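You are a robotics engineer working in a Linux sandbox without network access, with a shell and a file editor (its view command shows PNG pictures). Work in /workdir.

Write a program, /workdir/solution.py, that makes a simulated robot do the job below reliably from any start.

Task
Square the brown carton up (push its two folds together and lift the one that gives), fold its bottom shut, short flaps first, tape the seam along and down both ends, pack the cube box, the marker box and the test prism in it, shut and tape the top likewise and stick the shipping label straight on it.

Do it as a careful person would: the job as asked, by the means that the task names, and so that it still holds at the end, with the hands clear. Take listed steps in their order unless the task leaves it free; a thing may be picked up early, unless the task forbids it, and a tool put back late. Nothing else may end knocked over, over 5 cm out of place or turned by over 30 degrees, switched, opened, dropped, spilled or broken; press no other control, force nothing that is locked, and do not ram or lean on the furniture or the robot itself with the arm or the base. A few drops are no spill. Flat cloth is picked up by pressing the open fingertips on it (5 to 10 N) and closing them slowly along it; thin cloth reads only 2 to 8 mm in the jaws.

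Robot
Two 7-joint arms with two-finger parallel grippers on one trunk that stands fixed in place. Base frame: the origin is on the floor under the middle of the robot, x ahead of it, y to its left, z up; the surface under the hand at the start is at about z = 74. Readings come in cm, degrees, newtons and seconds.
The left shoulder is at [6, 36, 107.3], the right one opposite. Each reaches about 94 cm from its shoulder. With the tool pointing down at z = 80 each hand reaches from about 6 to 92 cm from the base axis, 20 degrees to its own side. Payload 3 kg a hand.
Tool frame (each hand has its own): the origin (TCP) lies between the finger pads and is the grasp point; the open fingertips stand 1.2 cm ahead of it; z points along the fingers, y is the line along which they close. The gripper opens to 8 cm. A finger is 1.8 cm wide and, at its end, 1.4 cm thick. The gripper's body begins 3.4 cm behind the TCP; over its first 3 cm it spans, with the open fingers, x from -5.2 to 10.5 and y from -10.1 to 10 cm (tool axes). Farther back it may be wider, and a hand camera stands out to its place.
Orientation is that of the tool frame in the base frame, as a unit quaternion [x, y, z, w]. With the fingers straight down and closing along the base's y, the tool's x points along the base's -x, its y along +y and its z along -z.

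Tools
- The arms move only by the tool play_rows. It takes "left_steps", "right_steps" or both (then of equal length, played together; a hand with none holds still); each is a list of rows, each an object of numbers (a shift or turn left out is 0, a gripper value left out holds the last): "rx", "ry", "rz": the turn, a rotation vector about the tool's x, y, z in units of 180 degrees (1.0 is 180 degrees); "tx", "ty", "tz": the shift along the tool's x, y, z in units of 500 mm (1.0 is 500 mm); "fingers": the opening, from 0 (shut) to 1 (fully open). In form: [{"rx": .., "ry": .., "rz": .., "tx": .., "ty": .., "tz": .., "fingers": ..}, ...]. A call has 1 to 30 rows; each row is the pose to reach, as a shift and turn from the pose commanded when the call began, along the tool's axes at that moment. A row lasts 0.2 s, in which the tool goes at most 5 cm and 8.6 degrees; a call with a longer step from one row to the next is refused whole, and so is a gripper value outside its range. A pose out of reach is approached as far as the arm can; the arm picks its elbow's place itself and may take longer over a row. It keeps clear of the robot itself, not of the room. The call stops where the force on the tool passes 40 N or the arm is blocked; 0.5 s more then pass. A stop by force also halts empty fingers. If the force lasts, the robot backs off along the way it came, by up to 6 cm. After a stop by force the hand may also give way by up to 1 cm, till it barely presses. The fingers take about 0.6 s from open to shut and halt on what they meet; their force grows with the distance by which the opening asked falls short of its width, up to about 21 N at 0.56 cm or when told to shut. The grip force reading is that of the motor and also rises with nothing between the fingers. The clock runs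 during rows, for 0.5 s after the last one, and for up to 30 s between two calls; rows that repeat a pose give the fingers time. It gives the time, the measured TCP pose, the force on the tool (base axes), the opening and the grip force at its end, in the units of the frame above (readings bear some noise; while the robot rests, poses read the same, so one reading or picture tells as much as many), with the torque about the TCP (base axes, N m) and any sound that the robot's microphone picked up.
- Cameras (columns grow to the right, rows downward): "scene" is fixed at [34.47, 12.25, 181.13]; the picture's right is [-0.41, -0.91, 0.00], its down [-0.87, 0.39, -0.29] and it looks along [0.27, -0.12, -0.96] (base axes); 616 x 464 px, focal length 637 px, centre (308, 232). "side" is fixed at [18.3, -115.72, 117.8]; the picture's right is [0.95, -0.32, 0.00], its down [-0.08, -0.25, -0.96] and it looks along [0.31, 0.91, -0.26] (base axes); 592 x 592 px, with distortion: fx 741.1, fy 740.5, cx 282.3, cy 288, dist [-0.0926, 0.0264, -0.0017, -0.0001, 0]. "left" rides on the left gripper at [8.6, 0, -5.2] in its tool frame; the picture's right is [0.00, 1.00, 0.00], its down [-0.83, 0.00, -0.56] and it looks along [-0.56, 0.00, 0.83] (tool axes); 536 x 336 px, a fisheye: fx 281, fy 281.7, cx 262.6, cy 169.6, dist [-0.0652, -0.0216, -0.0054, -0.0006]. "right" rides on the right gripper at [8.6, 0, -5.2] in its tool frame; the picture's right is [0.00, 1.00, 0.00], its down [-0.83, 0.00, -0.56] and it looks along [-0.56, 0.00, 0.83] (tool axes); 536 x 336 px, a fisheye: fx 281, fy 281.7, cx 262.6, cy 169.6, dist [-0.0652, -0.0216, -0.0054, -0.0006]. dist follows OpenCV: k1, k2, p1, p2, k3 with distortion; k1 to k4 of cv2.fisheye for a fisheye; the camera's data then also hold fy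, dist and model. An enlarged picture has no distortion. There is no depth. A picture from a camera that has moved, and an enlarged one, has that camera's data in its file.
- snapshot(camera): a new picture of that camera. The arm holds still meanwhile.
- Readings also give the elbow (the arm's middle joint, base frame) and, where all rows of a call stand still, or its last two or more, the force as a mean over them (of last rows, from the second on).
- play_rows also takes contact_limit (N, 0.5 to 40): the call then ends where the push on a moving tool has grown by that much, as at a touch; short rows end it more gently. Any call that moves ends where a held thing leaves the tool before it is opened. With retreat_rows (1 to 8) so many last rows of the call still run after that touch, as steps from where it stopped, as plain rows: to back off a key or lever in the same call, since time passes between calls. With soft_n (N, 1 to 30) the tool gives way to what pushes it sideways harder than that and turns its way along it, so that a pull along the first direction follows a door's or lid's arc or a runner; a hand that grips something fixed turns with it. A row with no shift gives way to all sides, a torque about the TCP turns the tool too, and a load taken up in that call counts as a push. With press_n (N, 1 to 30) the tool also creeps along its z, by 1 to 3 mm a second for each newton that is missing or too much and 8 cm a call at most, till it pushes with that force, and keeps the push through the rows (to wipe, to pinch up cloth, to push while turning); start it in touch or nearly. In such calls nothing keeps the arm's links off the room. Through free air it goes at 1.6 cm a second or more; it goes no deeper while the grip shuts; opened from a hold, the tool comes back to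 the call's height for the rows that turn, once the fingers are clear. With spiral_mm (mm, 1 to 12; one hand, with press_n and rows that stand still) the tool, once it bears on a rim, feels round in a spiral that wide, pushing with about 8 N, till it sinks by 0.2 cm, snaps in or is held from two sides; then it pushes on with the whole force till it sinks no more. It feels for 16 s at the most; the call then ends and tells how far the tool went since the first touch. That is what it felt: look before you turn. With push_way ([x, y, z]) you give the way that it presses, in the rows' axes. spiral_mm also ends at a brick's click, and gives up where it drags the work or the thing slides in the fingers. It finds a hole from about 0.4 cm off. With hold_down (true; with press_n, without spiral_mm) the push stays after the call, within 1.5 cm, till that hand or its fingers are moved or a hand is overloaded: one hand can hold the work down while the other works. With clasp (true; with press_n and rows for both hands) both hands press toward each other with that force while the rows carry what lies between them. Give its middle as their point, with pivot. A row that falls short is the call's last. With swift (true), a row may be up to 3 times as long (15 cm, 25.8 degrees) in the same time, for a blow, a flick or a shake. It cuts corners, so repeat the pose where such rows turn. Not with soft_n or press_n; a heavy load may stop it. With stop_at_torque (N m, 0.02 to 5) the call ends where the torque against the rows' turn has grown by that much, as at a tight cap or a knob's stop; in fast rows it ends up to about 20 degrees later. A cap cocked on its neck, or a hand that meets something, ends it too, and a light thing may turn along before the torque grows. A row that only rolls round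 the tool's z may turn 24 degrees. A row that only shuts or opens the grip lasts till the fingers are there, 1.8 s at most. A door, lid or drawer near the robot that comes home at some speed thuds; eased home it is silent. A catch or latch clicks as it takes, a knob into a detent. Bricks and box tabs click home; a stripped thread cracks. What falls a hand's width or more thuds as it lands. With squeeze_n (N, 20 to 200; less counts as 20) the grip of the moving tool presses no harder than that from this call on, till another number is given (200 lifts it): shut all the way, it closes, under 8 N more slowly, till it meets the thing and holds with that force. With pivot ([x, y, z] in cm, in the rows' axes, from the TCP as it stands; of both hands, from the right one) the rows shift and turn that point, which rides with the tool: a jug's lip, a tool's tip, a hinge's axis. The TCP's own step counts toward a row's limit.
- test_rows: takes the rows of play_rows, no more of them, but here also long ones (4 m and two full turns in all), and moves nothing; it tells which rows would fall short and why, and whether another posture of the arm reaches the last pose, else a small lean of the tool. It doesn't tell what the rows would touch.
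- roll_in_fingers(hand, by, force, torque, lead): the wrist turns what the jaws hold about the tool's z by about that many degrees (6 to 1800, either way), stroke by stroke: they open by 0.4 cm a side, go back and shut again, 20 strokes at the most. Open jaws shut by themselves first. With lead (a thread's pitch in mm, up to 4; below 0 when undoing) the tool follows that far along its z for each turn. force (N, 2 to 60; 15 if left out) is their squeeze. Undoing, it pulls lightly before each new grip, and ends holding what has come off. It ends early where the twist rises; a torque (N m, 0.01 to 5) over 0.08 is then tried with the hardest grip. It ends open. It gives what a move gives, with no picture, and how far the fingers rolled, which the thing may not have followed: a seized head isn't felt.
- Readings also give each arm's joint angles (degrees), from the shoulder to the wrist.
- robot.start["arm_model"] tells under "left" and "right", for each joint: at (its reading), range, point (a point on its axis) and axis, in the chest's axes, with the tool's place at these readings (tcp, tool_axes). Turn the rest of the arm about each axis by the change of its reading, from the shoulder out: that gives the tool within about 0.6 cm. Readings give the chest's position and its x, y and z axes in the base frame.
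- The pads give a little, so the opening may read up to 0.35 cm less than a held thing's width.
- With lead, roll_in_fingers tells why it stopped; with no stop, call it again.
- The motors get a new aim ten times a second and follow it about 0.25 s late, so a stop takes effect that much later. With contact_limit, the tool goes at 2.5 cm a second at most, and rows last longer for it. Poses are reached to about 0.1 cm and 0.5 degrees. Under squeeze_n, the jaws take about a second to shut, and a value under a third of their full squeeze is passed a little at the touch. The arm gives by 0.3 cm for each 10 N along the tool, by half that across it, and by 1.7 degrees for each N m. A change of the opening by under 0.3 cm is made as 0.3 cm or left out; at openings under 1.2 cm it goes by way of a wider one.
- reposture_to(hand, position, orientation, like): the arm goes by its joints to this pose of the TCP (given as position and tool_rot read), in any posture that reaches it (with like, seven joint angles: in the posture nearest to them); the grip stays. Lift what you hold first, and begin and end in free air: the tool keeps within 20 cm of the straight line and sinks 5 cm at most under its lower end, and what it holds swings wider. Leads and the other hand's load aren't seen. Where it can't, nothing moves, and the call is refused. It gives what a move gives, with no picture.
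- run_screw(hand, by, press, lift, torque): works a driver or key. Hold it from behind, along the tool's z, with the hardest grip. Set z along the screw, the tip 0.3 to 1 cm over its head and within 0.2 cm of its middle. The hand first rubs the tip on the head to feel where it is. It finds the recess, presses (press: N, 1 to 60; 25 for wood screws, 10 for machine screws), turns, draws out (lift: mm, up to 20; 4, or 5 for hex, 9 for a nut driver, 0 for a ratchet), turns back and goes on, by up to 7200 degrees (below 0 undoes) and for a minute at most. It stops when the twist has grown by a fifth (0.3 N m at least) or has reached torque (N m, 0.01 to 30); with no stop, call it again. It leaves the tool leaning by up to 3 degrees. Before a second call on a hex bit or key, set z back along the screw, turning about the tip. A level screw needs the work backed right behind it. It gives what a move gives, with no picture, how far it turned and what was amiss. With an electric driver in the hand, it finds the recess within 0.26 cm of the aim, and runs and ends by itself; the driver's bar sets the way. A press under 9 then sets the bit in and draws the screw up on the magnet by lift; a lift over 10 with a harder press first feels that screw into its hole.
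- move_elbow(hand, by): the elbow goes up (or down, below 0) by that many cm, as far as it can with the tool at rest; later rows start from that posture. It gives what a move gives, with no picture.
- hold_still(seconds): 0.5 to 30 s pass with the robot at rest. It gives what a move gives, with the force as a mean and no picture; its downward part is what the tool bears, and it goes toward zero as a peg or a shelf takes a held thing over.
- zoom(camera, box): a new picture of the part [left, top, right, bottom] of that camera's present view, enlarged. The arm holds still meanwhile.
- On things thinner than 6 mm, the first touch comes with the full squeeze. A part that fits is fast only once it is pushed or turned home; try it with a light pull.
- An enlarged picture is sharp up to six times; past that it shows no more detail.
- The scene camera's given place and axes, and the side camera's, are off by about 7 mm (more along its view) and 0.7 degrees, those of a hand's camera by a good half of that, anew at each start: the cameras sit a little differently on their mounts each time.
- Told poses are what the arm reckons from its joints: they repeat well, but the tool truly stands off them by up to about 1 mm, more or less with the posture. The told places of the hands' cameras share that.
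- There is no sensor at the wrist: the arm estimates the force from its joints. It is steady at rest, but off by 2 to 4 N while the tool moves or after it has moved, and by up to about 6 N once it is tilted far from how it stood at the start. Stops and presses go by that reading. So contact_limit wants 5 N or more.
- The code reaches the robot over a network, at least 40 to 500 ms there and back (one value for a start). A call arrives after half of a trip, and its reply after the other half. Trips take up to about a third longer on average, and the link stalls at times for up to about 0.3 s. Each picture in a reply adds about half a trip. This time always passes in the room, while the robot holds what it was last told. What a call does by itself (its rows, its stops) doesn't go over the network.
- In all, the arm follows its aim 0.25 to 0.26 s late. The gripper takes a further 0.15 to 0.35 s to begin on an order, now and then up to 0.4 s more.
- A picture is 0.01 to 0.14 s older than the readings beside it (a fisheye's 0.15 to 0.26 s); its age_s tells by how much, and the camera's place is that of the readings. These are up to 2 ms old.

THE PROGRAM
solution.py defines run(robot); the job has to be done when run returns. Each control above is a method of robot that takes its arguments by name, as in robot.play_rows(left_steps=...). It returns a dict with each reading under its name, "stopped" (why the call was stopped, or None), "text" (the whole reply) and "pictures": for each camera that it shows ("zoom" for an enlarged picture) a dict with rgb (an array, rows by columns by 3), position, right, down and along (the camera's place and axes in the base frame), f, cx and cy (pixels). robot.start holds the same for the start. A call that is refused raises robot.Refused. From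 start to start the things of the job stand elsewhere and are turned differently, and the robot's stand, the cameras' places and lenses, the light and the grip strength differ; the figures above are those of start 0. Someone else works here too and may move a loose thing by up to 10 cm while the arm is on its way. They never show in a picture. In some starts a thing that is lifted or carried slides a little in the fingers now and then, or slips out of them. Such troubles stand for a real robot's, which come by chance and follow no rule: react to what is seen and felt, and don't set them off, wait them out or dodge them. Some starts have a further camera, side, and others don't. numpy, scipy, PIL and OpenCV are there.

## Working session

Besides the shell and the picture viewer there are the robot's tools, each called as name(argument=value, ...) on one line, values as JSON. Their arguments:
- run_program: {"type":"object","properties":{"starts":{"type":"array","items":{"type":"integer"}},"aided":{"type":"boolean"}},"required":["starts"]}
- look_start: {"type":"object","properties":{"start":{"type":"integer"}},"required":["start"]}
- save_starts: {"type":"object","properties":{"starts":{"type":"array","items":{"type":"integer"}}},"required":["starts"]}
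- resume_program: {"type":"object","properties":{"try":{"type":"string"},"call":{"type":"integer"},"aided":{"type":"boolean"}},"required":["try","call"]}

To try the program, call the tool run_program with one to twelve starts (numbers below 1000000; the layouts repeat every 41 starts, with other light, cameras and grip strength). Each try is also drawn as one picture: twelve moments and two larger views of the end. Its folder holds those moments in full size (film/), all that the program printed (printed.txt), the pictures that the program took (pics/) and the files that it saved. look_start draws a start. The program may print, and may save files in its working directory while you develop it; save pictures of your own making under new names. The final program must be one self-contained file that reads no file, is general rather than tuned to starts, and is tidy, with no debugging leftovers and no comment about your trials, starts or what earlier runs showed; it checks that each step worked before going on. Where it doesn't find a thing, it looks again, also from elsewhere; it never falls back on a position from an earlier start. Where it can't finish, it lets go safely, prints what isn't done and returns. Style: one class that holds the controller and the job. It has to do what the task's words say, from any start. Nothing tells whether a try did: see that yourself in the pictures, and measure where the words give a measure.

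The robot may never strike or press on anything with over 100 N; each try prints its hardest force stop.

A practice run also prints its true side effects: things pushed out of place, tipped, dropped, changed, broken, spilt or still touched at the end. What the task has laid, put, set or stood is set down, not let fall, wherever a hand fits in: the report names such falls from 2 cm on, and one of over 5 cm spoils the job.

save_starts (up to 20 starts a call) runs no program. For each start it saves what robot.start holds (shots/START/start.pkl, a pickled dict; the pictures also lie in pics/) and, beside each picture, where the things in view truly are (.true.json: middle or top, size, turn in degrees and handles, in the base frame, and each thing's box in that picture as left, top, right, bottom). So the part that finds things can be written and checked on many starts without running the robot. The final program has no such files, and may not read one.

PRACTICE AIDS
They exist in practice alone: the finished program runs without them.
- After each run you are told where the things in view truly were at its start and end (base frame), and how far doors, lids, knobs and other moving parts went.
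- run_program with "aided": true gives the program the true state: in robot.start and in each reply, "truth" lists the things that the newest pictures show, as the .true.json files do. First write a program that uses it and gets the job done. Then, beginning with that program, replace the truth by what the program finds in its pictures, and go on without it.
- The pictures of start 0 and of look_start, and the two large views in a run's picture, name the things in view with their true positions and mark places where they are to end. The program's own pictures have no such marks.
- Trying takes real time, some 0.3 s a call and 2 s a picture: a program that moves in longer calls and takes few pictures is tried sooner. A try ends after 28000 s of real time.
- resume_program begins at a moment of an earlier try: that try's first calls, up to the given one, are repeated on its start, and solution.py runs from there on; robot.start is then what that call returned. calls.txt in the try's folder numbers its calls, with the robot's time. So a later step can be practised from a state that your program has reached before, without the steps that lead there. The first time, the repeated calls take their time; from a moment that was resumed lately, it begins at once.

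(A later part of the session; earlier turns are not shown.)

```bash
cd /workdir && ls && ls old && wc -l src/*.py && cat src/h_pack.py
```

```text
__pycache__
aid.py
dev.py
dry.py
e1.py
e2.py
ed.py
endpics.py
ex0.py
ex1.py
ex2.py
ex3.py
fl.py
fz.py
gn.py
gs.py
gs2.py
kp.py
ks.py
lay.py
lib.py
lint.py
mk
mont.py
old
ortho.py
pics
plan.py
pr1.py
pr2.py
pr3.py
pr4.py
pv.py
runs
shots
slow.py
solution.py
sq.py
src
st.py
start0
su.py
sv.py
sw.py
t1.py
t2.py
t3.py
t4.py
t5.py
t6.py
t7.py
tab.json
v
vt.py
wrap.py
x1.py
x10.py
x11.py
x12.py
x13.py
x14.py
x15.py
x16.py
x17.py
x18.py
x2.py
x3.py
x4.py
x5.py
x6.py
x7.py
x8.py
x9.py
e1.py
e10.py
e11.py
e12.py
e13.py
e14.py
e15.py
e16.py
e17.py
e18.py
e19.py
e2.py
e20.py
e21.py
e22.py
e23.py
e3.py
e4.py
e5.py
e6.py
e7.py
e8.py
e9.py
g3.py
kin.py
ks2.py
ks3.py
src_065
src_066
src_067
src_070
src_071
src_072
src_077
src_080
src_080b
src_081
src_082
src_083
src_084
src_090
src_092
t1.py
   256 src/a_head.py
   249 src/b_vision.py
   342 src/c_robot.py
   397 src/d_look.py
   265 src/e_square.py
   153 src/f_fold.py
   378 src/g_tape.py
   202 src/h_pack.py
   111 src/i_label.py
    57 src/y_run.py
  2410 total

    # ------------------------------------------------------------ packing

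    @staticmethod
    def at_item(name, item, end):
        """The tool's pose when it holds the item, with the camera raised over that end (1 or -1) of it."""
        return item.at + Z * PACKING[name].grip, frame(leaning(-end * item.u, PACKING_LEAN), x=end * item.u)

    def ways_to_take(self, name, item, margin):
        """The left hand's ways down to the item that are in reach and leave that much room for hand and item."""
        length, width, boxes = *ITEMS[name][:2], self.boxes(name)
        half_rim = ((-length / 2, width / 2), (length / 2, width / 2), (-1, width / 2 + 2.5), (1, width / 2 + 2.5))
        rim = [(x, y * side, z) for x, y in half_rim for side in (-1, 1) for z in (1.5, FEEDER_HEIGHT)]
        if min(distance_to(item.at + rim @ item.axes.T, box).min() for box in boxes) < margin - 0.3:
            return []
        grasps = [self.at_item(name, item, end) for end in (1, -1)]
        ways = [{"left": [shifted(grasp, 13 * Z), grasp]} for grasp in grasps if hand_gap([grasp], boxes) > margin]
        return [way for way in ways if self.plan(**way)[0] < 25]

    def way_to_free_place(self, name):
        """The shortest clear way over the table to a place where the item can be taken, or None."""
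        item, half, boxes = self.items[name], vec(*ITEMS[name][:2]) / 2, self.boxes(name)
        room = min(self.footprint_gap(item, -half, half, boxes), 0.5) - 0.1
        shoulder = self.arm["left"].point[1]
        reach = max(np.linalg.norm(item.at - shoulder), 82)
        moves = [(far, by) for far in (3, 5, 7, 10, 14, 19) for by in (0, 30, -30, 60, -60, 90, -90)]
        for far, by in sorted(moves, key=lambda move: move[0] + abs(move[1]) / 7):
            for shift in disc(0, 0, far, 0)[::2]:
                way = [place(*(item.at + share * shift)[:2], item.yaw + share * by) for share in np.linspace(0, 1, 6)]
                if (self.on_table(way[-1].at - 4 * X + 3 * Y) and np.linalg.norm(way[-1].at - shoulder) < reach
                        and self.ways_to_take(name, way[-1], 1.2)
                        and min(self.footprint_gap(spot, -half, half, boxes) for spot in way) > room):
                    return way
        return None

    def drag_item(self, name, way):
        """Press both fingertips on the item and slide it along the way; the hand leans back only if it has to."""
        length, _, height = ITEMS[name][:3]

        def path(yaw, lean):
            def pose(spot, back, up):
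                ahead = turn(Z, yaw) @ spot.u
                axes = frame(leaning(-ahead, lean), x=ahead)
                return spot.at + (back, 0, height + up) - axes @ (-0.9 * (lean > 0), 0, TIP), axes, opening

            opening = np.interp(abs(sin(yaw)), (0.5, 1), (0, length - 4))
            return [pose(way[0], -4, 8), pose(way[0], 0, 1), *(pose(spot, 0, -0.35) for spot in way),
                    pose(way[-1], 0, 1), pose(way[-1], -4, 8)]

        holds = [(yaw, lean) for lean in (0, 30) for yaw in (90, -90, 0, 180, 30, -30, 150, -150)]
        holds.sort(key=lambda hold: hold[1] / 20 - min(hand_gap(path(*hold), self.boxes(name)), 0.2))
        poses = self.first_in_reach([{"left": path(*hold)} for hold in holds])["left"]
        self.prepare({"left": poses})
        self.move(step=2, left=poses[:2])
        self.move(step=0.3, left=poses[2:3])
        self.move(step=0.6, swing=5, left=poses[3:-1])
        self.note_item(name, way[-1])
        self.move(step=2, left=[(*poses[-1][:2], 8)])

    def in_carton(self, along, height, roll=0.0):
        """The tool's pose in the carton: the camera over the near long wall, the wrist clear of the short flap.

        A roll swings the fingers toward the near end.
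        """
        carton = self.carton
        away = turn(Z, -12) @ carton.v
        return (carton.at + carton.u * along - 0.7 * carton.v + Z * height,
                turn(away, roll) @ frame(leaning(away, PACKING_LEAN), x=-away))

    def look_for_item(self, name):
        """Search the left part of the table from several places."""
        for x, y in ((0, 14), (0, 30), (16, 22), (0, -5)):
            axes = frame(leaning(X, 15), x=-X)
            self.prepare({"left": [(vec(max(self.near_edge + 14, 50) + x, y, TABLE + 34), axes)]})
            self.wait(0.5)
            item = self.find_item([self.picture("left")], name)
            if item:
                return item
        raise Unseen(f"the {name} is not to be seen")

    def hover_over_item(self, name):
        """Bring the left hand over the item, as it lies now; gives the pose that takes it."""
        for margin in (0.3, 0.3, 0.3, 0.3, 0, -1, -2, -3):
            if name not in self.items:
                self.note_item(name, self.look_for_item(name))
            before = self.items[name]
            ways = self.ways_to_take(name, before, margin)
            above = ways or [{"left": [shifted(self.at_item(name, before, end), 13 * Z)]} for end in (1, -1)]
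            if ways or min(self.plan(**way)[0] for way in above) < 60:
                self.prepare(*above)
                self.wait(0.5)
                item = self.find_item([self.picture("left")], name)
            else:
                item = self.look_for_item(name)
            if item is None:
                del self.items[name]
                continue
            self.note_item(name, item)
            if np.linalg.norm(item.at - before.at) < 1 and abs(wrap(item.yaw - before.yaw, 180)) < 10:
                if ways:
                    return self.at_item(name, item, np.sign(item.u @ self.aim["left"][1][:, 0]))
                way = self.way_to_free_place(name)
                if way:
                    self.drag_item(name, way)
        raise Stopped(f"the {name} does not lie still")

    def take_item(self, name):
        length, width = ITEMS[name][:2]
        grasp = self.hover_over_item(name)
        self.move(step=2.5, left=[(*shifted(grasp, 5 * Z), min(width + 3, 8))])
        self.move(step=0.5, options={"contact_limit": 10}, left=[grasp])
        self.grip(left=0)
        if not -0.8 < self.opening("left") - width < 0.4:
            self.grip(left=8)
            raise Stopped(f"the {name} is not in the hand")
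        along = grasp[1].T @ self.items.pop(name).u
        self.carry("left", name, [(along * length * share, 3) for share in (-0.3, 0, 0.3)])
        self.withdraw(left=14 * Z)

    def carton_has_moved(self):
        """Whether the right hand's camera sees the open carton elsewhere than it was."""
        before, view = self.carton, self.picture("right", self.hinge(), 21)
        now = self.fit_carton([view], lambda values: upright_shape(values[0], self.lower, values[1:]),
                              [[before.opening, *before.flaps]], [2] * 5, wide=False)
        return now.score < 0.6 or np.linalg.norm(now.at - before.at) > 1 or abs(now.yaw - before.yaw) > 4

    def hover_over_carton(self, path):
        """Bring the left hand to the start of a path that leads into the carton."""
        carton = self.carton
        solids = standing_at(carton.shape[::3] + carton.shape[2::3], *carton.at[:2], carton.yaw)
        self.things["carton"] = [slab(solid) for solid in solids]
        self.prepare({"left": path})

    def pushing(self):
        """The poses that lower the shut fingers beside the carton's middle, and set them upright there."""
        return [self.in_carton(*point) for point in ((0, 6.5), (1.7, 6, -13), (1.7, 3.5, -13), (0.4, 3.4))]

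    def push_to_end(self):
        """Spread the fingers in the carton's middle, to clear it; what they land on is first dragged aside."""
        push = self.pushing()
        for _ in range(4):
            self.move(step=1, swing=4, left=[(*pose, 0) for pose in push[:2]])
            if not self.try_move(step=0.2, options={"contact_limit": 8}, left=push[2:3]):
                break
            low = self.pose("left")[0][2] - TABLE - 0.25
            drag = (1.7, low, -13), (0, low - 0.25), (-2.1, low + 0.1, 18), (-2.1, 6.5, 18)
            self.move(step=0.4, swing=2, left=[self.in_carton(*point) for point in drag])
        self.move(step=0.4, swing=2, left=[(*push[3], opening) for opening in range(2, 9)])
        self.grip(left=6)

    def clear_middle(self):
        way_in = [self.in_carton(0, 26), self.in_carton(0, 14)]
        self.hover_over_carton(way_in + self.pushing())
        self.move(step=1, left=[(*way_in[1], 0)])
        self.push_to_end()
        self.move(step=2, left=way_in[::-1])

    def stow_item(self, name, check):
        """Set the held item down in the carton; one that goes to the end is pushed on, to make room for the next."""
        spot = PACKING[name]
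        height = spot.floor + spot.grip * cos(spot.roll) + ITEMS[name][1] / 2 * sin(spot.roll) + 0.2
        path = [self.in_carton(0, 26), self.in_carton(0, 14), self.in_carton(0, height + 3),
                self.in_carton(spot.along, height + 1.5, spot.roll), self.in_carton(spot.along, height, spot.roll)]
        self.hover_over_carton(path + self.pushing() * (spot.roll > 0))
        if check and self.carton_has_moved():
            raise Stopped("the carton has been moved")
        self.move(step=0.5, swing=3, options={"contact_limit": 15}, left=path[1:-1])
        self.try_move(step=0.3, options={"contact_limit": 8}, left=path[-1:])
        self.carry("left")
        self.grip(left=ITEMS[name][1] + 0.9)
        self.move(step=1, swing=4, left=path[:1:-1])
        if spot.roll:
            self.push_to_end()
        self.move(step=2, left=path[1::-1])

    def lies_in_carton(self, name):
        """Look down into the carton for the item's colour."""
        carton = self.carton
        self.prepare({"left": [(carton.at - 2 * carton.v + 33 * Z, frame(leaning(carton.v, 25), x=-carton.v))]})
        self.grip(left=8)
        view = self.picture("left")
        floor = np.stack(np.meshgrid(np.arange(-10, 10, 0.5), np.arange(-7, 7, 0.5), [4]), -1)[:, :, 0]
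        return sample(colour_mask(view, *ITEMS[name][3]),
                      project(view, carton.at + floor @ carton.axes.T)).sum() / 4 > 8

    def pack_item(self, name):
        for _ in range(6):
            in_hand = self.held["left"]
            if in_hand or self.attempt(self.take_item, name):
                stowed = self.attempt(self.stow_item, name, check=not in_hand)
                self.look_at_upright(self.lower, self.carton.flaps)
                if not self.held["left"] and self.lies_in_carton(name):
                    if PACKING[name].roll and not stowed:
                        self.attempt(self.clear_middle)
                        self.look_at_upright(self.lower, self.carton.flaps)
                    return
        raise RuntimeError(f"the {name} could not be packed")

    def pack(self):
        self.spread_long_flaps()
        for name in PACKING:
            self.pack_item(name)
```

```bash
cd /workdir && diff old/src_092/h_pack.py src/h_pack.py; cat src/a_head.py
```

```text
120c120,158
<     def stow_item(self, name):
---
>     def carton_has_moved(self):
>         """Whether the right hand's camera sees the open carton elsewhere than it was."""
>         before, view = self.carton, self.picture("right", self.hinge(), 21)
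>         now = self.fit_carton([view], lambda values: upright_shape(values[0], self.lower, values[1:]),
>                               [[before.opening, *before.flaps]], [2] * 5, wide=False)
>         return now.score < 0.6 or np.linalg.norm(now.at - before.at) > 1 or abs(now.yaw - before.yaw) > 4
> 
>     def hover_over_carton(self, path):
>         """Bring the left hand to the start of a path that leads into the carton."""
>         carton = self.carton
>         solids = standing_at(carton.shape[::3] + carton.shape[2::3], *carton.at[:2], carton.yaw)
>         self.things["carton"] = [slab(solid) for solid in solids]
>         self.prepare({"left": path})
> 
>     def pushing(self):
>         """The poses that lower the shut fingers beside the carton's middle, and set them upright there."""
>         return [self.in_carton(*point) for point in ((0, 6.5), (1.7, 6, -13), (1.7, 3.5, -13), (0.4, 3.4))]
> 
>     def push_to_end(self):
>         """Spread the fingers in the carton's middle, to clear it; what they land on is first dragged aside."""
>         push = self.pushing()
>         for _ in range(4):
>             self.move(step=1, swing=4, left=[(*pose, 0) for pose in push[:2]])
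>             if not self.try_move(step=0.2, options={"contact_limit": 8}, left=push[2:3]):
>                 break
>             low = self.pose("left")[0][2] - TABLE - 0.25
>             drag = (1.7, low, -13), (0, low - 0.25), (-2.1, low + 0.1, 18), (-2.1, 6.5, 18)
>             self.move(step=0.4, swing=2, left=[self.in_carton(*point) for point in drag])
>         self.move(step=0.4, swing=2, left=[(*push[3], opening) for opening in range(2, 9)])
>         self.grip(left=6)
> 
>     def clear_middle(self):
>         way_in = [self.in_carton(0, 26), self.in_carton(0, 14)]
>         self.hover_over_carton(way_in + self.pushing())
>         self.move(step=1, left=[(*way_in[1], 0)])
>         self.push_to_end()
>         self.move(step=2, left=way_in[::-1])
> 
>     def stow_item(self, name, check):
122c160
<         spot, carton = PACKING[name], self.carton
---
>         spot = PACKING[name]
126,130c164,166
<         push = [self.in_carton(0, 6.5), self.in_carton(1.7, 6, -13), self.in_carton(1.7, 3.5, -13),
<                 self.in_carton(0.4, 3.4)]
<         solids = standing_at(carton.shape[::3] + carton.shape[2::3], *carton.at[:2], carton.yaw)
<         self.things["carton"] = [slab(solid) for solid in solids]
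<         self.prepare({"left": path + push * (spot.roll > 0)})
---
>         self.hover_over_carton(path + self.pushing() * (spot.roll > 0))
>         if check and self.carton_has_moved():
>             raise Stopped("the carton has been moved")
137,140c173
<             self.move(step=1, swing=4, left=[(*pose, 0) for pose in push[:2]])
<             self.try_move(step=0.4, options={"contact_limit": 8}, left=push[2:3])
<             self.move(step=0.4, swing=2, left=[(*push[3], 2)] + [(*push[3], opening) for opening in range(3, 9)])
<             self.grip(left=6)
---
>             self.push_to_end()
154,156c187,190
<         for _ in range(5):
<             if self.held["left"] or self.attempt(self.take_item, name):
<                 self.attempt(self.stow_item, name)
---
>         for _ in range(6):
>             in_hand = self.held["left"]
>             if in_hand or self.attempt(self.take_item, name):
>                 stowed = self.attempt(self.stow_item, name, check=not in_hand)
158a193,195
>                     if PACKING[name].roll and not stowed:
>                         self.attempt(self.clear_middle)
>                         self.look_at_upright(self.lower, self.carton.flaps)
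"""Erect a carton, pack it, tape it shut and label it, with two arms and their hand cameras.

Lengths are in cm and angles in degrees, in the robot's base frame. A pose is (position, axes).
"""
import re
from contextlib import suppress
from types import SimpleNamespace

import cv2
import numpy as np
from scipy.spatial.transform import Rotation

X, Y, Z = np.eye(3)
HANDS = ("left", "right")
TABLE, TABLE_LENGTH = 74.0, 124.0
WALL_GAP = 6.5  # from the table's left end to the board on the wall
TIP = 1.2  # the fingertips stand this far ahead of the TCP
GIVE = 0.03  # an arm gives way by this much for each newton

# The carton: inner length and width, height of its walls, width of its flaps, thickness of the card.
LENGTH, WIDTH, WALL, FLAP, SHORT_FLAP, CARD = 22.0, 16.0, 10.1, 8.0, 7.65, 0.35
LID = WALL + 2 * CARD  # height of the shut carton
STATION_YAW = -40.0  # heading of the seam while the carton is folded and packed
SQUEEZE = 0.5  # each hand aims this far into a wall that it clasps


class Stopped(RuntimeError):
    """A move did not go as it should; the step may be tried again."""


class Unseen(RuntimeError):
    """The pictures do not show what was looked for."""


# ---------------------------------------------------------------- geometry

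def vec(*values):
    return np.array(values, float)


def unit(v):
    return np.asarray(v, float) / np.linalg.norm(v)


def sin(angle):
    return np.sin(np.radians(angle))


def cos(angle):
    return np.cos(np.radians(angle))


def wrap(angle, period=360.0):
    return (angle + period / 2) % period - period / 2


def heading(v):
    return np.degrees(np.arctan2(v[1], v[0]))


def turn(axis, angle):
    return Rotation.from_rotvec(unit(axis) * np.radians(angle)).as_matrix()


def frame(z, x=None, y=None):
    """Axes with the given z, and with x or y as near as can be to the one given."""
    z = unit(z)
    x = unit(x - z * (x @ z)) if y is None else unit(np.cross(y, z))
    return np.column_stack([x, np.cross(z, x), z])


def leaning(side, lean):
    """Direction of fingers that point down from a hand which leans toward `side`."""
    return -Z * cos(lean) - side * sin(lean)


def shifted(pose, by):
    return (pose[0] + by, *pose[1:])


def angle_between(a, b):
    return np.degrees(np.arccos(np.clip((np.trace(a.T @ b) - 1) / 2, -1, 1)))


def blend(a, b, count):
    """`count` even steps from pose a to pose b."""
    twist = Rotation.from_matrix(a[1].T @ b[1]).as_rotvec()
    return [(a[0] + (b[0] - a[0]) * f, a[1] @ Rotation.from_rotvec(twist * f).as_matrix(), *b[2:])
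            for f in np.arange(1, count + 1) / count]


def in_steps(paths, step, swing):
    """Cut paths of equal length, whose poses are reached together, into short steps."""
    out = {hand: [path[0]] for hand, path in paths.items()}
    for i in range(1, len(next(iter(paths.values())))):
        need = max(max(np.linalg.norm(p[i][0] - p[i - 1][0]) / step, angle_between(p[i - 1][1], p[i][1]) / swing)
                   for p in paths.values())
        for hand, path in paths.items():
            out[hand] += blend(path[i - 1], path[i], max(1, int(np.ceil(need - 1e-3))))
    return out


def joined(*parts):
    """Moves of one hand or both, which follow each other, as a path of the same length for each hand."""
    paths = {hand: [next(part[hand][0] for part in parts if hand in part)]
             for hand in HANDS if any(hand in part for part in parts)}
    for part in parts:
        count = max(map(len, part.values()))
        for hand, path in paths.items():
            path += part.get(hand, [])
            path += path[-1:] * (count - len(part.get(hand, [])))
    return paths


def stretch(paths, first, last):
    return {hand: path[first:last] for hand, path in paths.items()}


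def block(middle, axes, size):
    """A cuboid, as an obstacle."""
    return np.asarray(middle, float), axes, np.asarray(size, float) / 2


def slab(points):
    """The cuboid with these eight corners, which come in the order that corners() gives."""
    edges = points[[4, 2, 1]] - points[0]
    return block(points.mean(0), frame(edges[2], x=edges[0]), np.linalg.norm(edges, axis=1))


def corners(box):
    signs = np.array([(i, j, k) for i in (-1, 1) for j in (-1, 1) for k in (-1, 1)])
    return box[0] + (signs * box[2]) @ box[1].T


def distance_to(points, box):
    d = np.abs((points - box[0]) @ box[1]) - box[2]
    return np.linalg.norm(np.maximum(d, 0), axis=-1) + np.minimum(d.max(-1), 0)


def place(x, y, yaw, **more):
    """Where a thing stands on the table."""
    axes = turn(Z, yaw)
    return SimpleNamespace(at=vec(x, y, TABLE), yaw=yaw, axes=axes, u=axes[:, 0], v=axes[:, 1], **more)


# ---------------------------------------------------------------- kinematics

# Spheres (place in the tool frame, radius) that cover the hand; the last eight stand for what it holds.
HAND_BALLS = [((0, 0, -13), 4.5), ((0, -6, -12.5), 3), ((0, -7.3, -6.7), 3.4), ((0, -2.5, -6.7), 3.4),
              ((0, 2.5, -6.7), 3.4), ((0, 7.3, -6.7), 3.4), ((9.3, 0, -6.3), 1.9), ((5.5, 0, -8), 1.2),
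              ((-3.6, 0, -6.2), 2.1), ((0, -3.6, -1), 2.2), ((0, 3.6, -1), 2.2)] + [((0, 0, -1), 2)] * 8
LINK_BALLS = 18


def arm_model(data, origin, axes):
    """Joint axes of one arm in the base frame, and spheres that cover its links."""
    point = np.array(data["point"]) @ axes + origin
    axis = np.array([unit(a) for a in data["axis"]]) @ axes
    tcp = np.array(data["tcp"]) @ axes + origin
    tool = Rotation.from_matrix((np.array(data["tool_axes"]) @ axes).T).as_matrix()
    fore, bulge = axis[4] * np.sign(axis[4] @ (point[4] - point[3])), -axis[5]
    balls = [(1, point[1] + 5.5 * axis[1], 6.5), (1, point[1] - 5.5 * axis[1], 6.5), (1, (point[1] + point[2]) / 2, 6),
             (2, point[2], 6), (2, point[3] + 5.5 * axis[3], 6.2), (3, point[3] - 5.5 * axis[3], 6.2),
             (3, point[4] - 36 * fore, 6), (4, point[4] - 27 * fore, 6), (4, point[4] - 19 * fore + 3 * bulge, 5.5),
             (4, point[4] - 10 * fore + 8 * bulge, 4), (4, point[4] + 8.5 * bulge, 5.3), (5, point[4], 5.4),
             (5, tcp - 24.5 * tool[:, 2], 5), (5, tcp - 18.5 * tool[:, 2], 5), (4, point[4] + 4.3 * bulge, 5.4)]
    balls += [(3, point[3] + share * (point[4] - point[3]), 6.5) for share in (0.35, 0.55, 0.75)]
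    balls += [(6, tcp + tool @ at, radius) for at, radius in HAND_BALLS]
    link, ball, radius = map(np.array, zip(*balls))
    return SimpleNamespace(zero=np.array(data["at"]), limits=np.array(data["range"]), point=point, axis=axis,
                           skew=np.array([np.cross(np.eye(3), a) for a in axis]), tcp=tcp, tool=tool,
                           link=link, ball=ball, radius=radius.astype(float))


def chain(arm, q):
    """Turn and shift of each link, for many postures at once."""
    a = np.radians(q - arm.zero)[:, :, None, None]
    own = np.eye(3) + np.sin(a) * arm.skew + (1 - np.cos(a)) * (arm.skew @ arm.skew)
    offset = arm.point - (own @ arm.point[:, :, None])[..., 0]
    axes, shift = own.copy(), offset.copy()
    for i in range(1, 7):
        shift[:, i] = shift[:, i - 1] + (axes[:, i - 1] @ offset[:, i, :, None])[..., 0]
        axes[:, i] = axes[:, i - 1] @ own[:, i]
    return axes, shift


def tool_pose(arm, q):
    axes, shift = chain(arm, q[None])
    return axes[0, 6] @ arm.tcp + shift[0, 6], axes[0, 6] @ arm.tool


def arm_balls(arm, q):
    axes, shift = chain(arm, q.reshape(-1, 7))
    balls = (axes[:, arm.link] @ arm.ball[:, :, None])[..., 0] + shift[:, arm.link]
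    return balls.reshape(*q.shape[:-1], -1, 3)


def jacobian(arm, q):
    """Place and axes of the tool, and how they change with each joint; 30 cm count as much as a radian."""
    axes, shift = chain(arm, q)
    tcp = axes[:, 6] @ arm.tcp + shift[:, 6]
    point, axis = (axes @ arm.point[:, :, None])[..., 0] + shift, (axes @ arm.axis[:, :, None])[..., 0]
    return tcp, axes[:, 6] @ arm.tool, np.concatenate([np.cross(axis, tcp[:, None] - point) / 30, axis], 2)


def agility(arm, q):
    """How far each posture is from one in which the tool can't move some way."""
    jac = jacobian(arm, q.reshape(-1, 7))[2]
    return np.sqrt(np.abs(np.linalg.eigvalsh(jac.transpose(0, 2, 1) @ jac)[:, 0])).reshape(q.shape[:-1])


def solve(arm, q, pose, rounds=3):
    """Least joint motions that take the postures q to the pose, and how far each falls short."""
    for _ in range(rounds):
        tcp, axes, jac = jacobian(arm, q)
        error = np.hstack([(pose[0] - tcp) / 30, Rotation.from_matrix(pose[1] @ axes.transpose(0, 2, 1)).as_rotvec()])
        size = np.linalg.norm(error, axis=1)
        error *= np.minimum(1, 0.4 / (size + 1e-9))[:, None]
        change = jac @ np.linalg.solve(jac.transpose(0, 2, 1) @ jac + 1e-3 * np.eye(6), error[..., None])
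        q = np.clip(q + np.degrees(change[..., 0]), *arm.limits.T)
    return q, size * 30


def postures(arm, pose, near):
    """Distinct postures that reach the pose."""
    random = np.random.default_rng(0)
    q = arm.limits.mean(1) + random.uniform(-0.45, 0.45, (300, 7)) * np.ptp(arm.limits, axis=1)
    q[:, 3] = random.uniform(70, 150, len(q))
    q[:40] = near + random.normal(0, 1, (40, 7)) * np.linspace(0, 40, 40)[:, None]
    q, short = solve(arm, q, pose, 30)
    q = q[short < 0.05]
    return q[np.sort(np.unique(np.round(q / 11), axis=0, return_index=True)[1])]


def follow(arm, q, poses):
    """How the postures q go along the poses, and how far each falls short at worst."""
    trace, worst = [], np.zeros(len(q))
    for pose in poses:
        q, short = solve(arm, q, pose)
        trace.append(q)
        worst = np.maximum(worst, short)
    return np.array(trace), worst


def ball_gap(a, a_radius, b, b_radius):
    """Gaps between two sets of spheres, pair by pair."""
    squared = (a * a).sum(-1)[..., None] + (b * b).sum(-1)[..., None, :] - 2 * a @ np.swapaxes(b, -1, -2)
    return np.sqrt(np.maximum(squared, 0)) - a_radius[:, None] - b_radius


def hand_gap(poses, boxes):
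    """Least gap between a hand at these poses and the boxes."""
    at, radius = map(np.array, zip(*HAND_BALLS[:9], HAND_BALLS[-1]))
    balls = np.array([pose[0] + at @ pose[1].T for pose in poses])
    return min((distance_to(balls, box) - radius).min() for box in boxes)
```

```bash
cd /workdir && cat src/c_robot.py src/y_run.py
```

```text
def other(hand):
    return HANDS[hand == "left"]


class CartonJob:
    """The controller of both arms, and the job."""

    def __init__(self, robot):
        self.robot, self.now = robot, robot.start
        origin, axes = np.array(self.now["chest position"]), np.array(self.now["chest axes"])
        self.arm = {hand: arm_model(self.now["arm_model"][hand], origin, axes) for hand in HANDS}
        self.aim = {hand: self.pose(hand) for hand in HANDS}
        self.camera = {hand: self.camera_of(hand, self.now["pictures"][hand]) for hand in HANDS}
        self.columns = [block(arm.point[0] - 15 * Z, np.eye(3), (16, 16, 44)) for arm in self.arm.values()]
        self.columns.append(block(origin - 20 * X, np.eye(3), (12, 12, 200)))
        self.things = {}
        self.near_edge, self.right_end, self.left_end = 20.0, -90.0, 70.0
        self.gun = self.gun_home = self.carton = self.label = self.leaflet = self.station = None
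        self.items, self.sounds, self.barred = {}, [], []
        self.held, self.taken_at = dict.fromkeys(HANDS), {}
        self.lower, self.label_side = OPEN, 1

    # ------------------------------------------------------------ readings and plain moves

    def call(self, control, **arguments):
        reply = getattr(self.robot, control)(**arguments)
        if "left_position" in reply:
            self.now = reply
        self.sounds += re.findall(r"\w+", " ".join(re.findall(r"heard: (.*)", reply["text"])))
        for hand in HANDS:
            emptied = self.held[hand] != "label" and self.opening(hand) < 1.5
            told = "the held thing left" in reply["text"] and f"({other(hand)} hand)" not in reply["text"]
            if self.held[hand] and (emptied or told):
                name = self.held[hand]
                self.carry(hand)
                self.aim = {each: self.pose(each) for each in HANDS}
                raise Stopped(f"the {name} slipped out of the hand")
        return reply

    def pose(self, hand):
        return vec(*self.now[hand + "_position"]), Rotation.from_quat(self.now[hand + "_tool_rot"]).as_matrix()

    def joints(self, hand):
        return vec(*self.now[hand + "_joint angles"])

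    def force(self, hand):
        return vec(*self.now.get(hand + "_mean force", self.now[hand + "_force"]))

    def opening(self, hand):
        return self.now[hand + "_grip_width"]

    def wait(self, seconds):
        self.call("hold_still", seconds=seconds)

    def try_move(self, step=3.5, swing=7.5, rest=2, options=None, **paths):
        """Take the hands through poses, each with an opening or not; gives the reason if they stopped."""
        count = max(len(path) for path in paths.values())
        paths = {hand: [self.aim[hand], *path] + [path[-1]] * (count - len(path)) for hand, path in paths.items()}
        rows = {hand: path[1:] + path[-1:] * rest for hand, path in in_steps(paths, step, swing).items()}
        while any(rows.values()):
            size = min(next((i for i, row in enumerate(path[:30]) if angle_between(self.aim[hand][1], row[1]) > 160),
                            min(len(path), 30)) for hand, path in rows.items())
            steps = {hand + "_steps": [self.row(hand, *row) for row in path[:size]] for hand, path in rows.items()}
            try:
                reply = self.call("play_rows", **steps, **(options or {}))
            except self.robot.Refused as refusal:
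                return str(refusal)
            stopped, short = reply["stopped"], "out of reach" in reply["text"]
            self.aim.update({hand: self.pose(hand) if stopped or short else rows[hand][size - 1][:2]
                             for hand in (HANDS if stopped else rows)})
            if stopped:
                brushed = re.search(r"row (\d+) \(\w+ hand\): the held thing left", stopped)
                if not brushed:
                    return stopped
                size = int(brushed[1])
            misses = re.findall(r"short by ([\d.]+) cm and ([\d.]+) degrees", reply["text"])
            if short and max((float(cm) + float(degrees) / 4 for cm, degrees in misses), default=1) >= 1:
                return "a pose is out of reach"
            rows = {hand: path[size:] for hand, path in rows.items()}
        return None

    def move(self, **arguments):
        trouble = self.try_move(**arguments)
        if trouble:
            raise Stopped(f"a move was stopped ({trouble})")

    def attempt(self, action, *arguments, **named):
        """Do an action; if it is stopped, take the hands clear. Tells whether it ran to its end."""
        try:
            action(*arguments, **named)
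        except Stopped:
            self.back_off()
            return False
        return True

    def back_off(self):
        """Draw the hands back along their fingers, and up; a thing that slips out meanwhile is looked for later."""
        for hand in HANDS[::-1]:
            position, axes = self.aim[hand]
            back, clear = position - 3 * axes[:, 2], TABLE + (38 if self.held[hand] == "tape gun" else 27)
            with suppress(Stopped):
                if self.held[hand] is None and self.now[hand + "_gripper_force"] > 5:
                    self.try_move(**{hand: [(position, axes, min(self.opening(hand) + 2.5, 8))]})
                if position[2] < clear:
                    self.try_move(step=1.5, **{hand: [(back, axes), (back + Z * max(clear - back[2], 0), axes)]})

    def row(self, hand, position, axes, opening=None):
        start, start_axes = self.aim[hand]
        shift = start_axes.T @ (position - start) / 50
        twist = Rotation.from_matrix(start_axes.T @ axes).as_rotvec() / np.pi
        row = dict(zip(("tx", "ty", "tz", "rx", "ry", "rz"), map(float, (*shift, *twist))))
        return row if opening is None else {**row, "fingers": float(opening) / 8}

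    def grip(self, **openings):
        self.move(**{hand: [(*self.aim[hand], opening)] for hand, opening in openings.items()})

    def withdraw(self, step=2.5, **shifts):
        self.move(step=step, rest=0, **{hand: [shifted(self.aim[hand], by)] for hand, by in shifts.items()})

    # ------------------------------------------------------------ choosing postures and getting there

    def boxes(self, *without):
        return [box for name, boxes in self.things.items() if name not in without for box in boxes]

    def room_gap(self, hand, q, count=None, past_other=False):
        """Least gap to the room of the first `count` spheres of the arm, for each posture."""
        arm = self.arm[hand]
        balls, radius = arm_balls(arm, q)[..., :count, :], arm.radius[:count]
        gap = np.minimum(self.left_end + WALL_GAP - balls[..., 1], balls[..., 2] - TABLE)
        for box in self.boxes():
            gap = np.minimum(gap, distance_to(balls, box))
        for i, column in enumerate(self.columns):
            first = 7 if i == HANDS.index(hand) else 0
            gap[..., first:] = np.minimum(gap[..., first:], distance_to(balls[..., first:, :], column))
        gap = np.minimum((gap - radius).min(-1), (arm.limits[3, 1] - 8 - q[..., 3]) / 2)
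        if count is None:
            own = ball_gap(balls[..., LINK_BALLS + 2:, :], radius[LINK_BALLS + 2:], balls[..., :8, :], radius[:8])
            gap = np.minimum(gap, 2 + own.min((-1, -2)))
        if past_other:
            second = self.arm[other(hand)]
            fixed = arm_balls(second, self.joints(other(hand)))
            gap = np.minimum(gap, ball_gap(balls, radius, fixed, second.radius).min((-1, -2)) - 1.5)
        return gap

    def rate(self, hand, poses, q):
        """The joint traces along the poses from the postures q, and what each costs in room, joint range and speed."""
        arm = self.arm[hand]
        trace, short = follow(arm, q, poses)
        margin = np.minimum(trace - arm.limits[:, 0], arm.limits[:, 1] - trace).min((0, 2))
        speed = np.abs(np.diff(trace, axis=0, prepend=trace[:1])).max((0, 2))
        gap = self.room_gap(hand, trace, LINK_BALLS).min(0)
        strain = np.maximum([4 - gap, 4 - margin / 5, speed / 5 - 3], 0) ** 2
        stiffness = 0.06 / (agility(arm, trace).min(0) ** 2 + 0.002)
        detour = np.abs(q - self.joints(hand)) @ (1, 1, 1, 0.5, 0.6, 0.5, 0.3) / 150 + 25 * self.is_barred(hand, q)
        return trace, strain.sum(0) + stiffness + 100 * np.maximum(short - 0.3, 0) + detour

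    def is_barred(self, hand, q):
        """For each posture, whether it is like one to which the arm has just found no way."""
        return sum(np.abs(q - goal).max(1) < 30 for each, goal in self.barred if each == hand) > 0

    def ways(self, hand, poses, scatter=None):
        """The best joint traces along the poses and their costs; `scatter` keeps them near the present posture."""
        arm, now, random = self.arm[hand], self.joints(hand), np.random.default_rng(0)

        def round_about(q, degrees):
            return solve(arm, q + random.normal(0, degrees, q.shape), poses[0], 10)[0]

        if scatter is not None:
            q = np.vstack([now, round_about(np.tile(now, (40, 1)), scatter)]) if scatter else now[None]
            trace, cost = self.rate(hand, poses, q[np.abs(q - now).max(1) <= 2 * scatter])
            best = np.argsort(cost)[:24]
            return trace[:, best], cost[best]
        q = postures(arm, poses[0], now)
        if not len(q):
            return np.tile(now, (len(poses), 1, 1)), vec(1e4)
        trace, cost = self.rate(hand, poses, q)
        if 7 < cost.min() < 500:
            more = self.rate(hand, poses, round_about(np.repeat(q[np.argsort(cost)[:5]], 12, 0), 7))
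            trace, cost = np.hstack([trace, more[0]]), np.hstack([cost, more[1]])
        order = np.argsort(cost)
        best = order[np.sort(np.unique(np.round(trace[0, order] / 24), axis=0, return_index=True)[1])][:24]
        return trace[:, best], cost[best]

    def plan(self, keep=None, **paths):
        """The cost of the best postures from which the hands can follow the paths, and the traces of those postures.

        `keep` tells for a hand within how many degrees of its present posture it has to begin.
        """
        count = max(len(path) for path in paths.values())
        poses = in_steps({hand: list(path) + [path[-1]] * (count - len(path)) for hand, path in paths.items()}, 4.5, 9)
        found = {hand: self.ways(hand, path, (keep or {}).get(hand)) for hand, path in poses.items()}
        if len(found) == 1:
            (hand, (trace, cost)), = found.items()
            return cost[0], {hand: trace[:, 0]}
        (left, left_cost), (right, right_cost) = found["left"], found["right"]
        some = np.linspace(0, len(left) - 1, min(len(left), 40)).astype(int)
        gap = ball_gap(arm_balls(self.arm["left"], left[some])[:, :, None], self.arm["left"].radius,
                       arm_balls(self.arm["right"], right[some])[:, None], self.arm["right"].radius)
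        gap[..., LINK_BALLS:, LINK_BALLS:] = gap[..., LINK_BALLS - 3:, -8:] = gap[..., -8:, LINK_BALLS - 3:] = 99
        cost = left_cost[:, None] + right_cost + np.maximum(5 - gap.min((0, 3, 4)), 0) ** 2
        i, j = np.unravel_index(cost.argmin(), cost.shape)
        return cost[i, j], {"left": left[:, i], "right": right[:, j]}

    def prepare(self, *choices):
        """Bring the hands to the start of the best of these sets of paths; gives its number."""
        for _ in range(4):
            plans = [self.plan(**paths) for paths in choices]
            best = int(np.argmin([cost for cost, _ in plans]))
            cost, traces = plans[best]
            if cost > 60:
                raise RuntimeError("the arms have no posture for the next move")
            if len(traces) == 1:
                (hand, trace), = traces.items()
                if self.room_gap(hand, trace, past_other=True).min() < min(3, self.room_gap(hand, trace).min()):
                    self.retire(other(hand))
            if self.travel({hand: trace[0] for hand, trace in traces.items()}):
                self.aim.update({hand: self.pose(hand) for hand in traces})
                return best
        raise RuntimeError("an arm finds no clear way")

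    def first_in_reach(self, choices):
        """The first of these sets of paths that the arms follow with ease, or else the best."""
        costs = []
        for paths in choices:
            costs.append(self.plan(**paths)[0])
            if costs[-1] < 20:
                break
        return choices[int(np.argmin(costs))]

    def swing_elbow(self, hand, *moves):
        """With the tool at rest, raise or lower the elbow to where the arm makes the coming moves best."""
        arm = self.arm[hand]
        paths = joined({each: [self.aim[each]] for each in HANDS}, *moves)
        best = self.plan({hand: 15, other(hand): 0}, **paths)[1][hand][0]
        axes, shift = chain(arm, np.array([self.joints(hand), best]))
        rise = np.diff((axes[:, 3] @ arm.point[3] + shift[:, 3])[:, 2])[0]
        if abs(rise) > 1:
            self.call("move_elbow", hand=hand, by=float(rise))

    def route(self, hand, goal, seed=0):
        """Postures by way of which the arm gets to the goal clear of everything, or None."""
        arm, start, random = self.arm[hand], self.joints(hand), np.random.default_rng(seed)
        ends = self.room_gap(hand, np.array([start, goal]), past_other=True)
        if ends[1] < min(0.5, self.room_gap(hand, goal[None])[0]):
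            return None
        knots = np.linspace(start, goal, 4)[None]
        for scatter in (0, 25, 15, 40, 15, 8)[seed > 0:]:
            knots = np.repeat(knots, 100 if scatter else 1, 0)
            own, shared = (random.normal(size=(len(knots) - 1, count, 7)) for count in (2, 1))
            knots[1:, 1:3] += scatter * (0.6 * own + 0.8 * shared) * vec(1, 0.7, 1, 0.7, 1, 1, 1)
            knots[:, 1:3] = np.clip(knots[:, 1:3], arm.limits[:, 0] + 5, arm.limits[:, 1] - 5)
            q = np.concatenate([np.linspace(knots[:, i], knots[:, i + 1], 9, axis=1) for i in range(3)], 1)
            way = np.cumsum(np.abs(np.diff(q, axis=1, prepend=q[:, :1])).max(2), 1)
            wanted = np.minimum(3.5, np.minimum(ends[0] + way / 20, ends[1] + (way[:, -1:] - way) / 20))
            lack = np.maximum(wanted - self.room_gap(hand, q, past_other=True), 0).max(1)
            lack[0] += seed > 0 and scatter == 25
            best = np.argmin(lack * 100 + way[:, -1])
            knots = knots[best:best + 1]
            if lack[best] < 0.5:
                return knots[0] if scatter else knots[0, ::3]
        return knots[0] if lack[best] < 2 else None

    def travel(self, goals):
        """Bring the arms into these postures in turn, making room if need be; tells whether they got there."""
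        orders = dict.fromkeys((tuple(goals), tuple(goals)[::-1]))
        for make_room in (False, True):
            for order in orders:
                if make_room:
                    self.retire(other(order[0]))
                failed = next((hand for hand in order if not self.go_round(hand, goals[hand])), None)
                if not failed:
                    self.barred.clear()
                    return True
        self.barred.append((failed, goals[failed]))
        return False

    def go_round(self, hand, goal):
        """Take the arm to the posture by a clear route, if it has one that the robot accepts."""
        for seed in range(5):
            knots = self.route(hand, goal, seed)
            if knots is None:
                return False
            try:
                for a, b in zip(knots, knots[1:]):
                    self.swing(hand, a, b)
            except self.robot.Refused:
                continue
            except Stopped:
                self.barred.append((hand, goal))
                raise
            return True
        return False

    def swing(self, hand, a, b):
        """Go by the joints from posture a to b, in legs that keep near a straight line."""
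        arm = self.arm[hand]
        points = [tool_pose(arm, q)[0] for q in (a, (a + b) / 2, b)]
        bow = np.linalg.norm(points[1] - (points[0] + points[2]) / 2)
        if bow > 6 or points[1][2] < min(points[0][2], points[2][2]) - 2 or np.abs(b - a)[:6].max() > 80:
            self.swing(hand, a, (a + b) / 2)
            self.swing(hand, (a + b) / 2, b)
        elif np.abs(b - self.joints(hand)).max() > 0.7:
            position, axes = tool_pose(arm, b)
            reply = self.call("reposture_to", hand=hand, position=position.tolist(), like=b.tolist(),
                              orientation=Rotation.from_matrix(axes).as_quat().tolist())
            self.aim[hand] = self.pose(hand)
            if reply["stopped"]:
                raise Stopped(f"an arm was stopped on its way ({reply['stopped']})")

    def lookout(self, hand, target):
        """A pose, out of the other hand's way, whose camera looks at the target."""
        side = unit(vec(-16, 26 if hand == "left" else -26, 0))
        return vec(*target[:2], TABLE + 41) + side * 27, frame(leaning(side, 8), x=side)

    def lookout_posture(self, hand, target):
        arm = self.arm[hand]
        q = postures(arm, self.lookout(hand, target), arm.zero)
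        cost = np.abs(q - arm.zero) @ (1, 1, 1, 0.5, 1, 0.5, 0.3) + 20 * np.maximum(4 - self.room_gap(hand, q), 0) ** 2
        return q[np.argmin(cost + 300 * self.is_barred(hand, q))]

    def go_to_lookouts(self):
        for _ in range(4):
            try:
                if self.travel({hand: self.lookout_posture(hand, self.station.at) for hand in HANDS}):
                    return
            except Stopped:
                self.back_off()
        raise RuntimeError("an arm finds no clear way")

    def retire(self, hand):
        """Take the arm out to its own side, if it finds a way."""
        self.go_round(hand, self.lookout_posture(hand, vec(58, 5 if hand == "left" else -25, 0)))

    def carry(self, hand, name=None, balls=()):
        """Note what the hand holds, with spheres (place in the tool frame, radius) that cover it."""
        arm = self.arm[hand]
        self.held[hand], self.taken_at[hand] = name, self.aim[hand]
        for i, (at, radius) in enumerate((list(balls) + HAND_BALLS[-8:])[:8]):
            arm.ball[i - 8], arm.radius[i - 8] = arm.tcp + arm.tool @ at, radius
        self.things.pop(name, None)


    # ------------------------------------------------------------ the job

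    def put_back(self, hand):
        """Set what the hand holds down where it was taken."""
        if self.held[hand]:
            pose = self.taken_at[hand]
            self.prepare({hand: [shifted(pose, 14 * Z), pose]})
            self.try_move(step=0.5, options={"contact_limit": 8}, **{hand: [pose]})
            self.carry(hand)
            self.grip(**{hand: min(self.opening(hand) + 2.5, 8)})
            self.back_off()

    def tidy_up(self):
        """Put the gun back where it lay, and take the hands away."""
        if self.gun_home:
            self.bring_gun_to(self.gun_home)
            self.go_to_lookouts()

    def give_up(self):
        for action in (self.back_off, lambda: self.put_back("left"), lambda: self.put_back("right"), self.tidy_up):
            with suppress(RuntimeError, self.robot.Refused):
                action()

    def steps(self):
        return {
            "find the things": self.survey,
            "make room": self.make_room,
            "square the carton up": self.square_up,
            "stand it bottom up": lambda: self.stand_up(OPEN),
            "spread the bottom's long flaps": self.spread_long_flaps,
            "fold the bottom's short flaps": self.fold_short_flaps,
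            "fold the bottom's long flaps": self.fold_long_flaps,
            "tape the bottom": self.tape,
            "turn the carton over": self.turn_over,
            "pack it": self.pack,
            "fold the top's short flaps": self.fold_short_flaps,
            "fold the top's long flaps": self.fold_long_flaps,
            "tape the top": self.tape,
            "stick the label on": self.put_label_on,
            "put the tape gun back": self.tidy_up,
        }

    def run(self):
        steps = self.steps()
        for number, step in enumerate(steps.values()):
            try:
                step()
            except (RuntimeError, self.robot.Refused) as trouble:
                self.give_up()
                print(f"Stopped, as {trouble}. Not done: {'; '.join(list(steps)[number:])}.")
                return
        print("The carton is packed, taped and labelled.")


def run(robot):
    CartonJob(robot).run()
```

```bash
cd /workdir && ls runs | tail -30; d=$(ls -d runs/092* | head -1); echo $d; ls $d; sed -n 290,312p runs/092_start129*/calls.txt 2>/dev/null | cut -c1-220
```

```text
084_start90
084_start93
084_start94
084_start95
085_start122
086_start122
087_start122
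088_start122
089_start69
090_start69
091_start12
091_start14
092_start123
092_start124
092_start126
092_start128
092_start129
092_start130
092_start137
092_start140
092_start141
092_start151
092_start154
092_start155
093_start10
093_start128
093_start140
093_start17
093_start4
093_start9
runs/092_start123
calls.txt
film
film.png
pics
printed.txt
solution.py
290 780.6 s zoom
291 784.2 s reposture_to
292 786.0 s reposture_to
293 787.6 s reposture_to
294 789.1 s hold_still
295 789.5 s snapshot
296 791.8 s play_rows
297 795.1 s play_rows
298 796.9 s play_rows
299 799.0 s play_rows
300 801.2 s reposture_to
301 803.2 s reposture_to
302 806.1 s reposture_to
303 813.7 s play_rows
304 818.2 s play_rows
305 820.5 s play_rows
306 822.4 s play_rows
307 825.3 s play_rows
308 828.5 s play_rows
309 831.3 s play_rows
310 835.6 s play_rows
311 837.5 s play_rows
312 841.2 s play_rows
```

```bash
cd /workdir && ls runs/*/log.txt | tail -40 | tr '\n' ' '; echo; grep -n "stow_item\|push_to_end" runs/093_start128/log.txt | head -30; cat dev.py | head -80
```

```text
runs/078_start39/log.txt runs/079_start39/log.txt runs/080_start10/log.txt runs/080_start14/log.txt runs/080_start15/log.txt runs/080_start17/log.txt runs/080_start18/log.txt runs/080_start19/log.txt runs/080_start3/log.txt runs/080_start42/log.txt runs/080_start46/log.txt runs/080_start7/log.txt runs/080_start73/log.txt runs/080_start9/log.txt runs/081_start41/log.txt runs/081_start45/log.txt runs/081_start57/log.txt runs/081_start61/log.txt runs/081_start62/log.txt runs/081_start64/log.txt runs/081_start66/log.txt runs/081_start67/log.txt runs/081_start68/log.txt runs/081_start69/log.txt runs/081_start70/log.txt runs/081_start72/log.txt runs/085_start122/log.txt runs/086_start122/log.txt runs/087_start122/log.txt runs/088_start122/log.txt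 runs/089_start69/log.txt runs/090_start69/log.txt runs/091_start12/log.txt runs/091_start14/log.txt runs/093_start10/log.txt runs/093_start128/log.txt runs/093_start140/log.txt runs/093_start17/log.txt runs/093_start4/log.txt runs/093_start9/log.txt 
import json, numpy as np, cv2, pickle
from lib import *
def load(f):
    d=json.load(open(f.replace('.png','.json')))
    for k in('position','right','down','along','dist'):
        if k in d: d[k]=np.array(d[k],float)
    d['rgb']=cv2.imread(f)[:,:,::-1].copy(); return d
def ray(p,u):
    a=(u[0]-p['cx'])/p['f']; b=(u[1]-p['cy'])/p.get('fy',p['f'])
    if p.get('model')=='fisheye':
        K=np.array([[p['f'],0,p['cx']],[0,p['fy'],p['cy']],[0,0,1]]); a,b=cv2.fisheye.undistortPoints(np.array([[u]],float),K,p['dist'])[0,0]
    elif p.get('model'):
        K=np.array([[p['f'],0,p['cx']],[0,p['fy'],p['cy']],[0,0,1]]); a,b=cv2.undistortPoints(np.array([[u]],float),K,p['dist'])[0,0]
    return a*p['right']+b*p['down']+p['along']
def onz(p,u,z):
    d=ray(p,u); return p['position']+d*(z-p['position'][2])/d[2]
```

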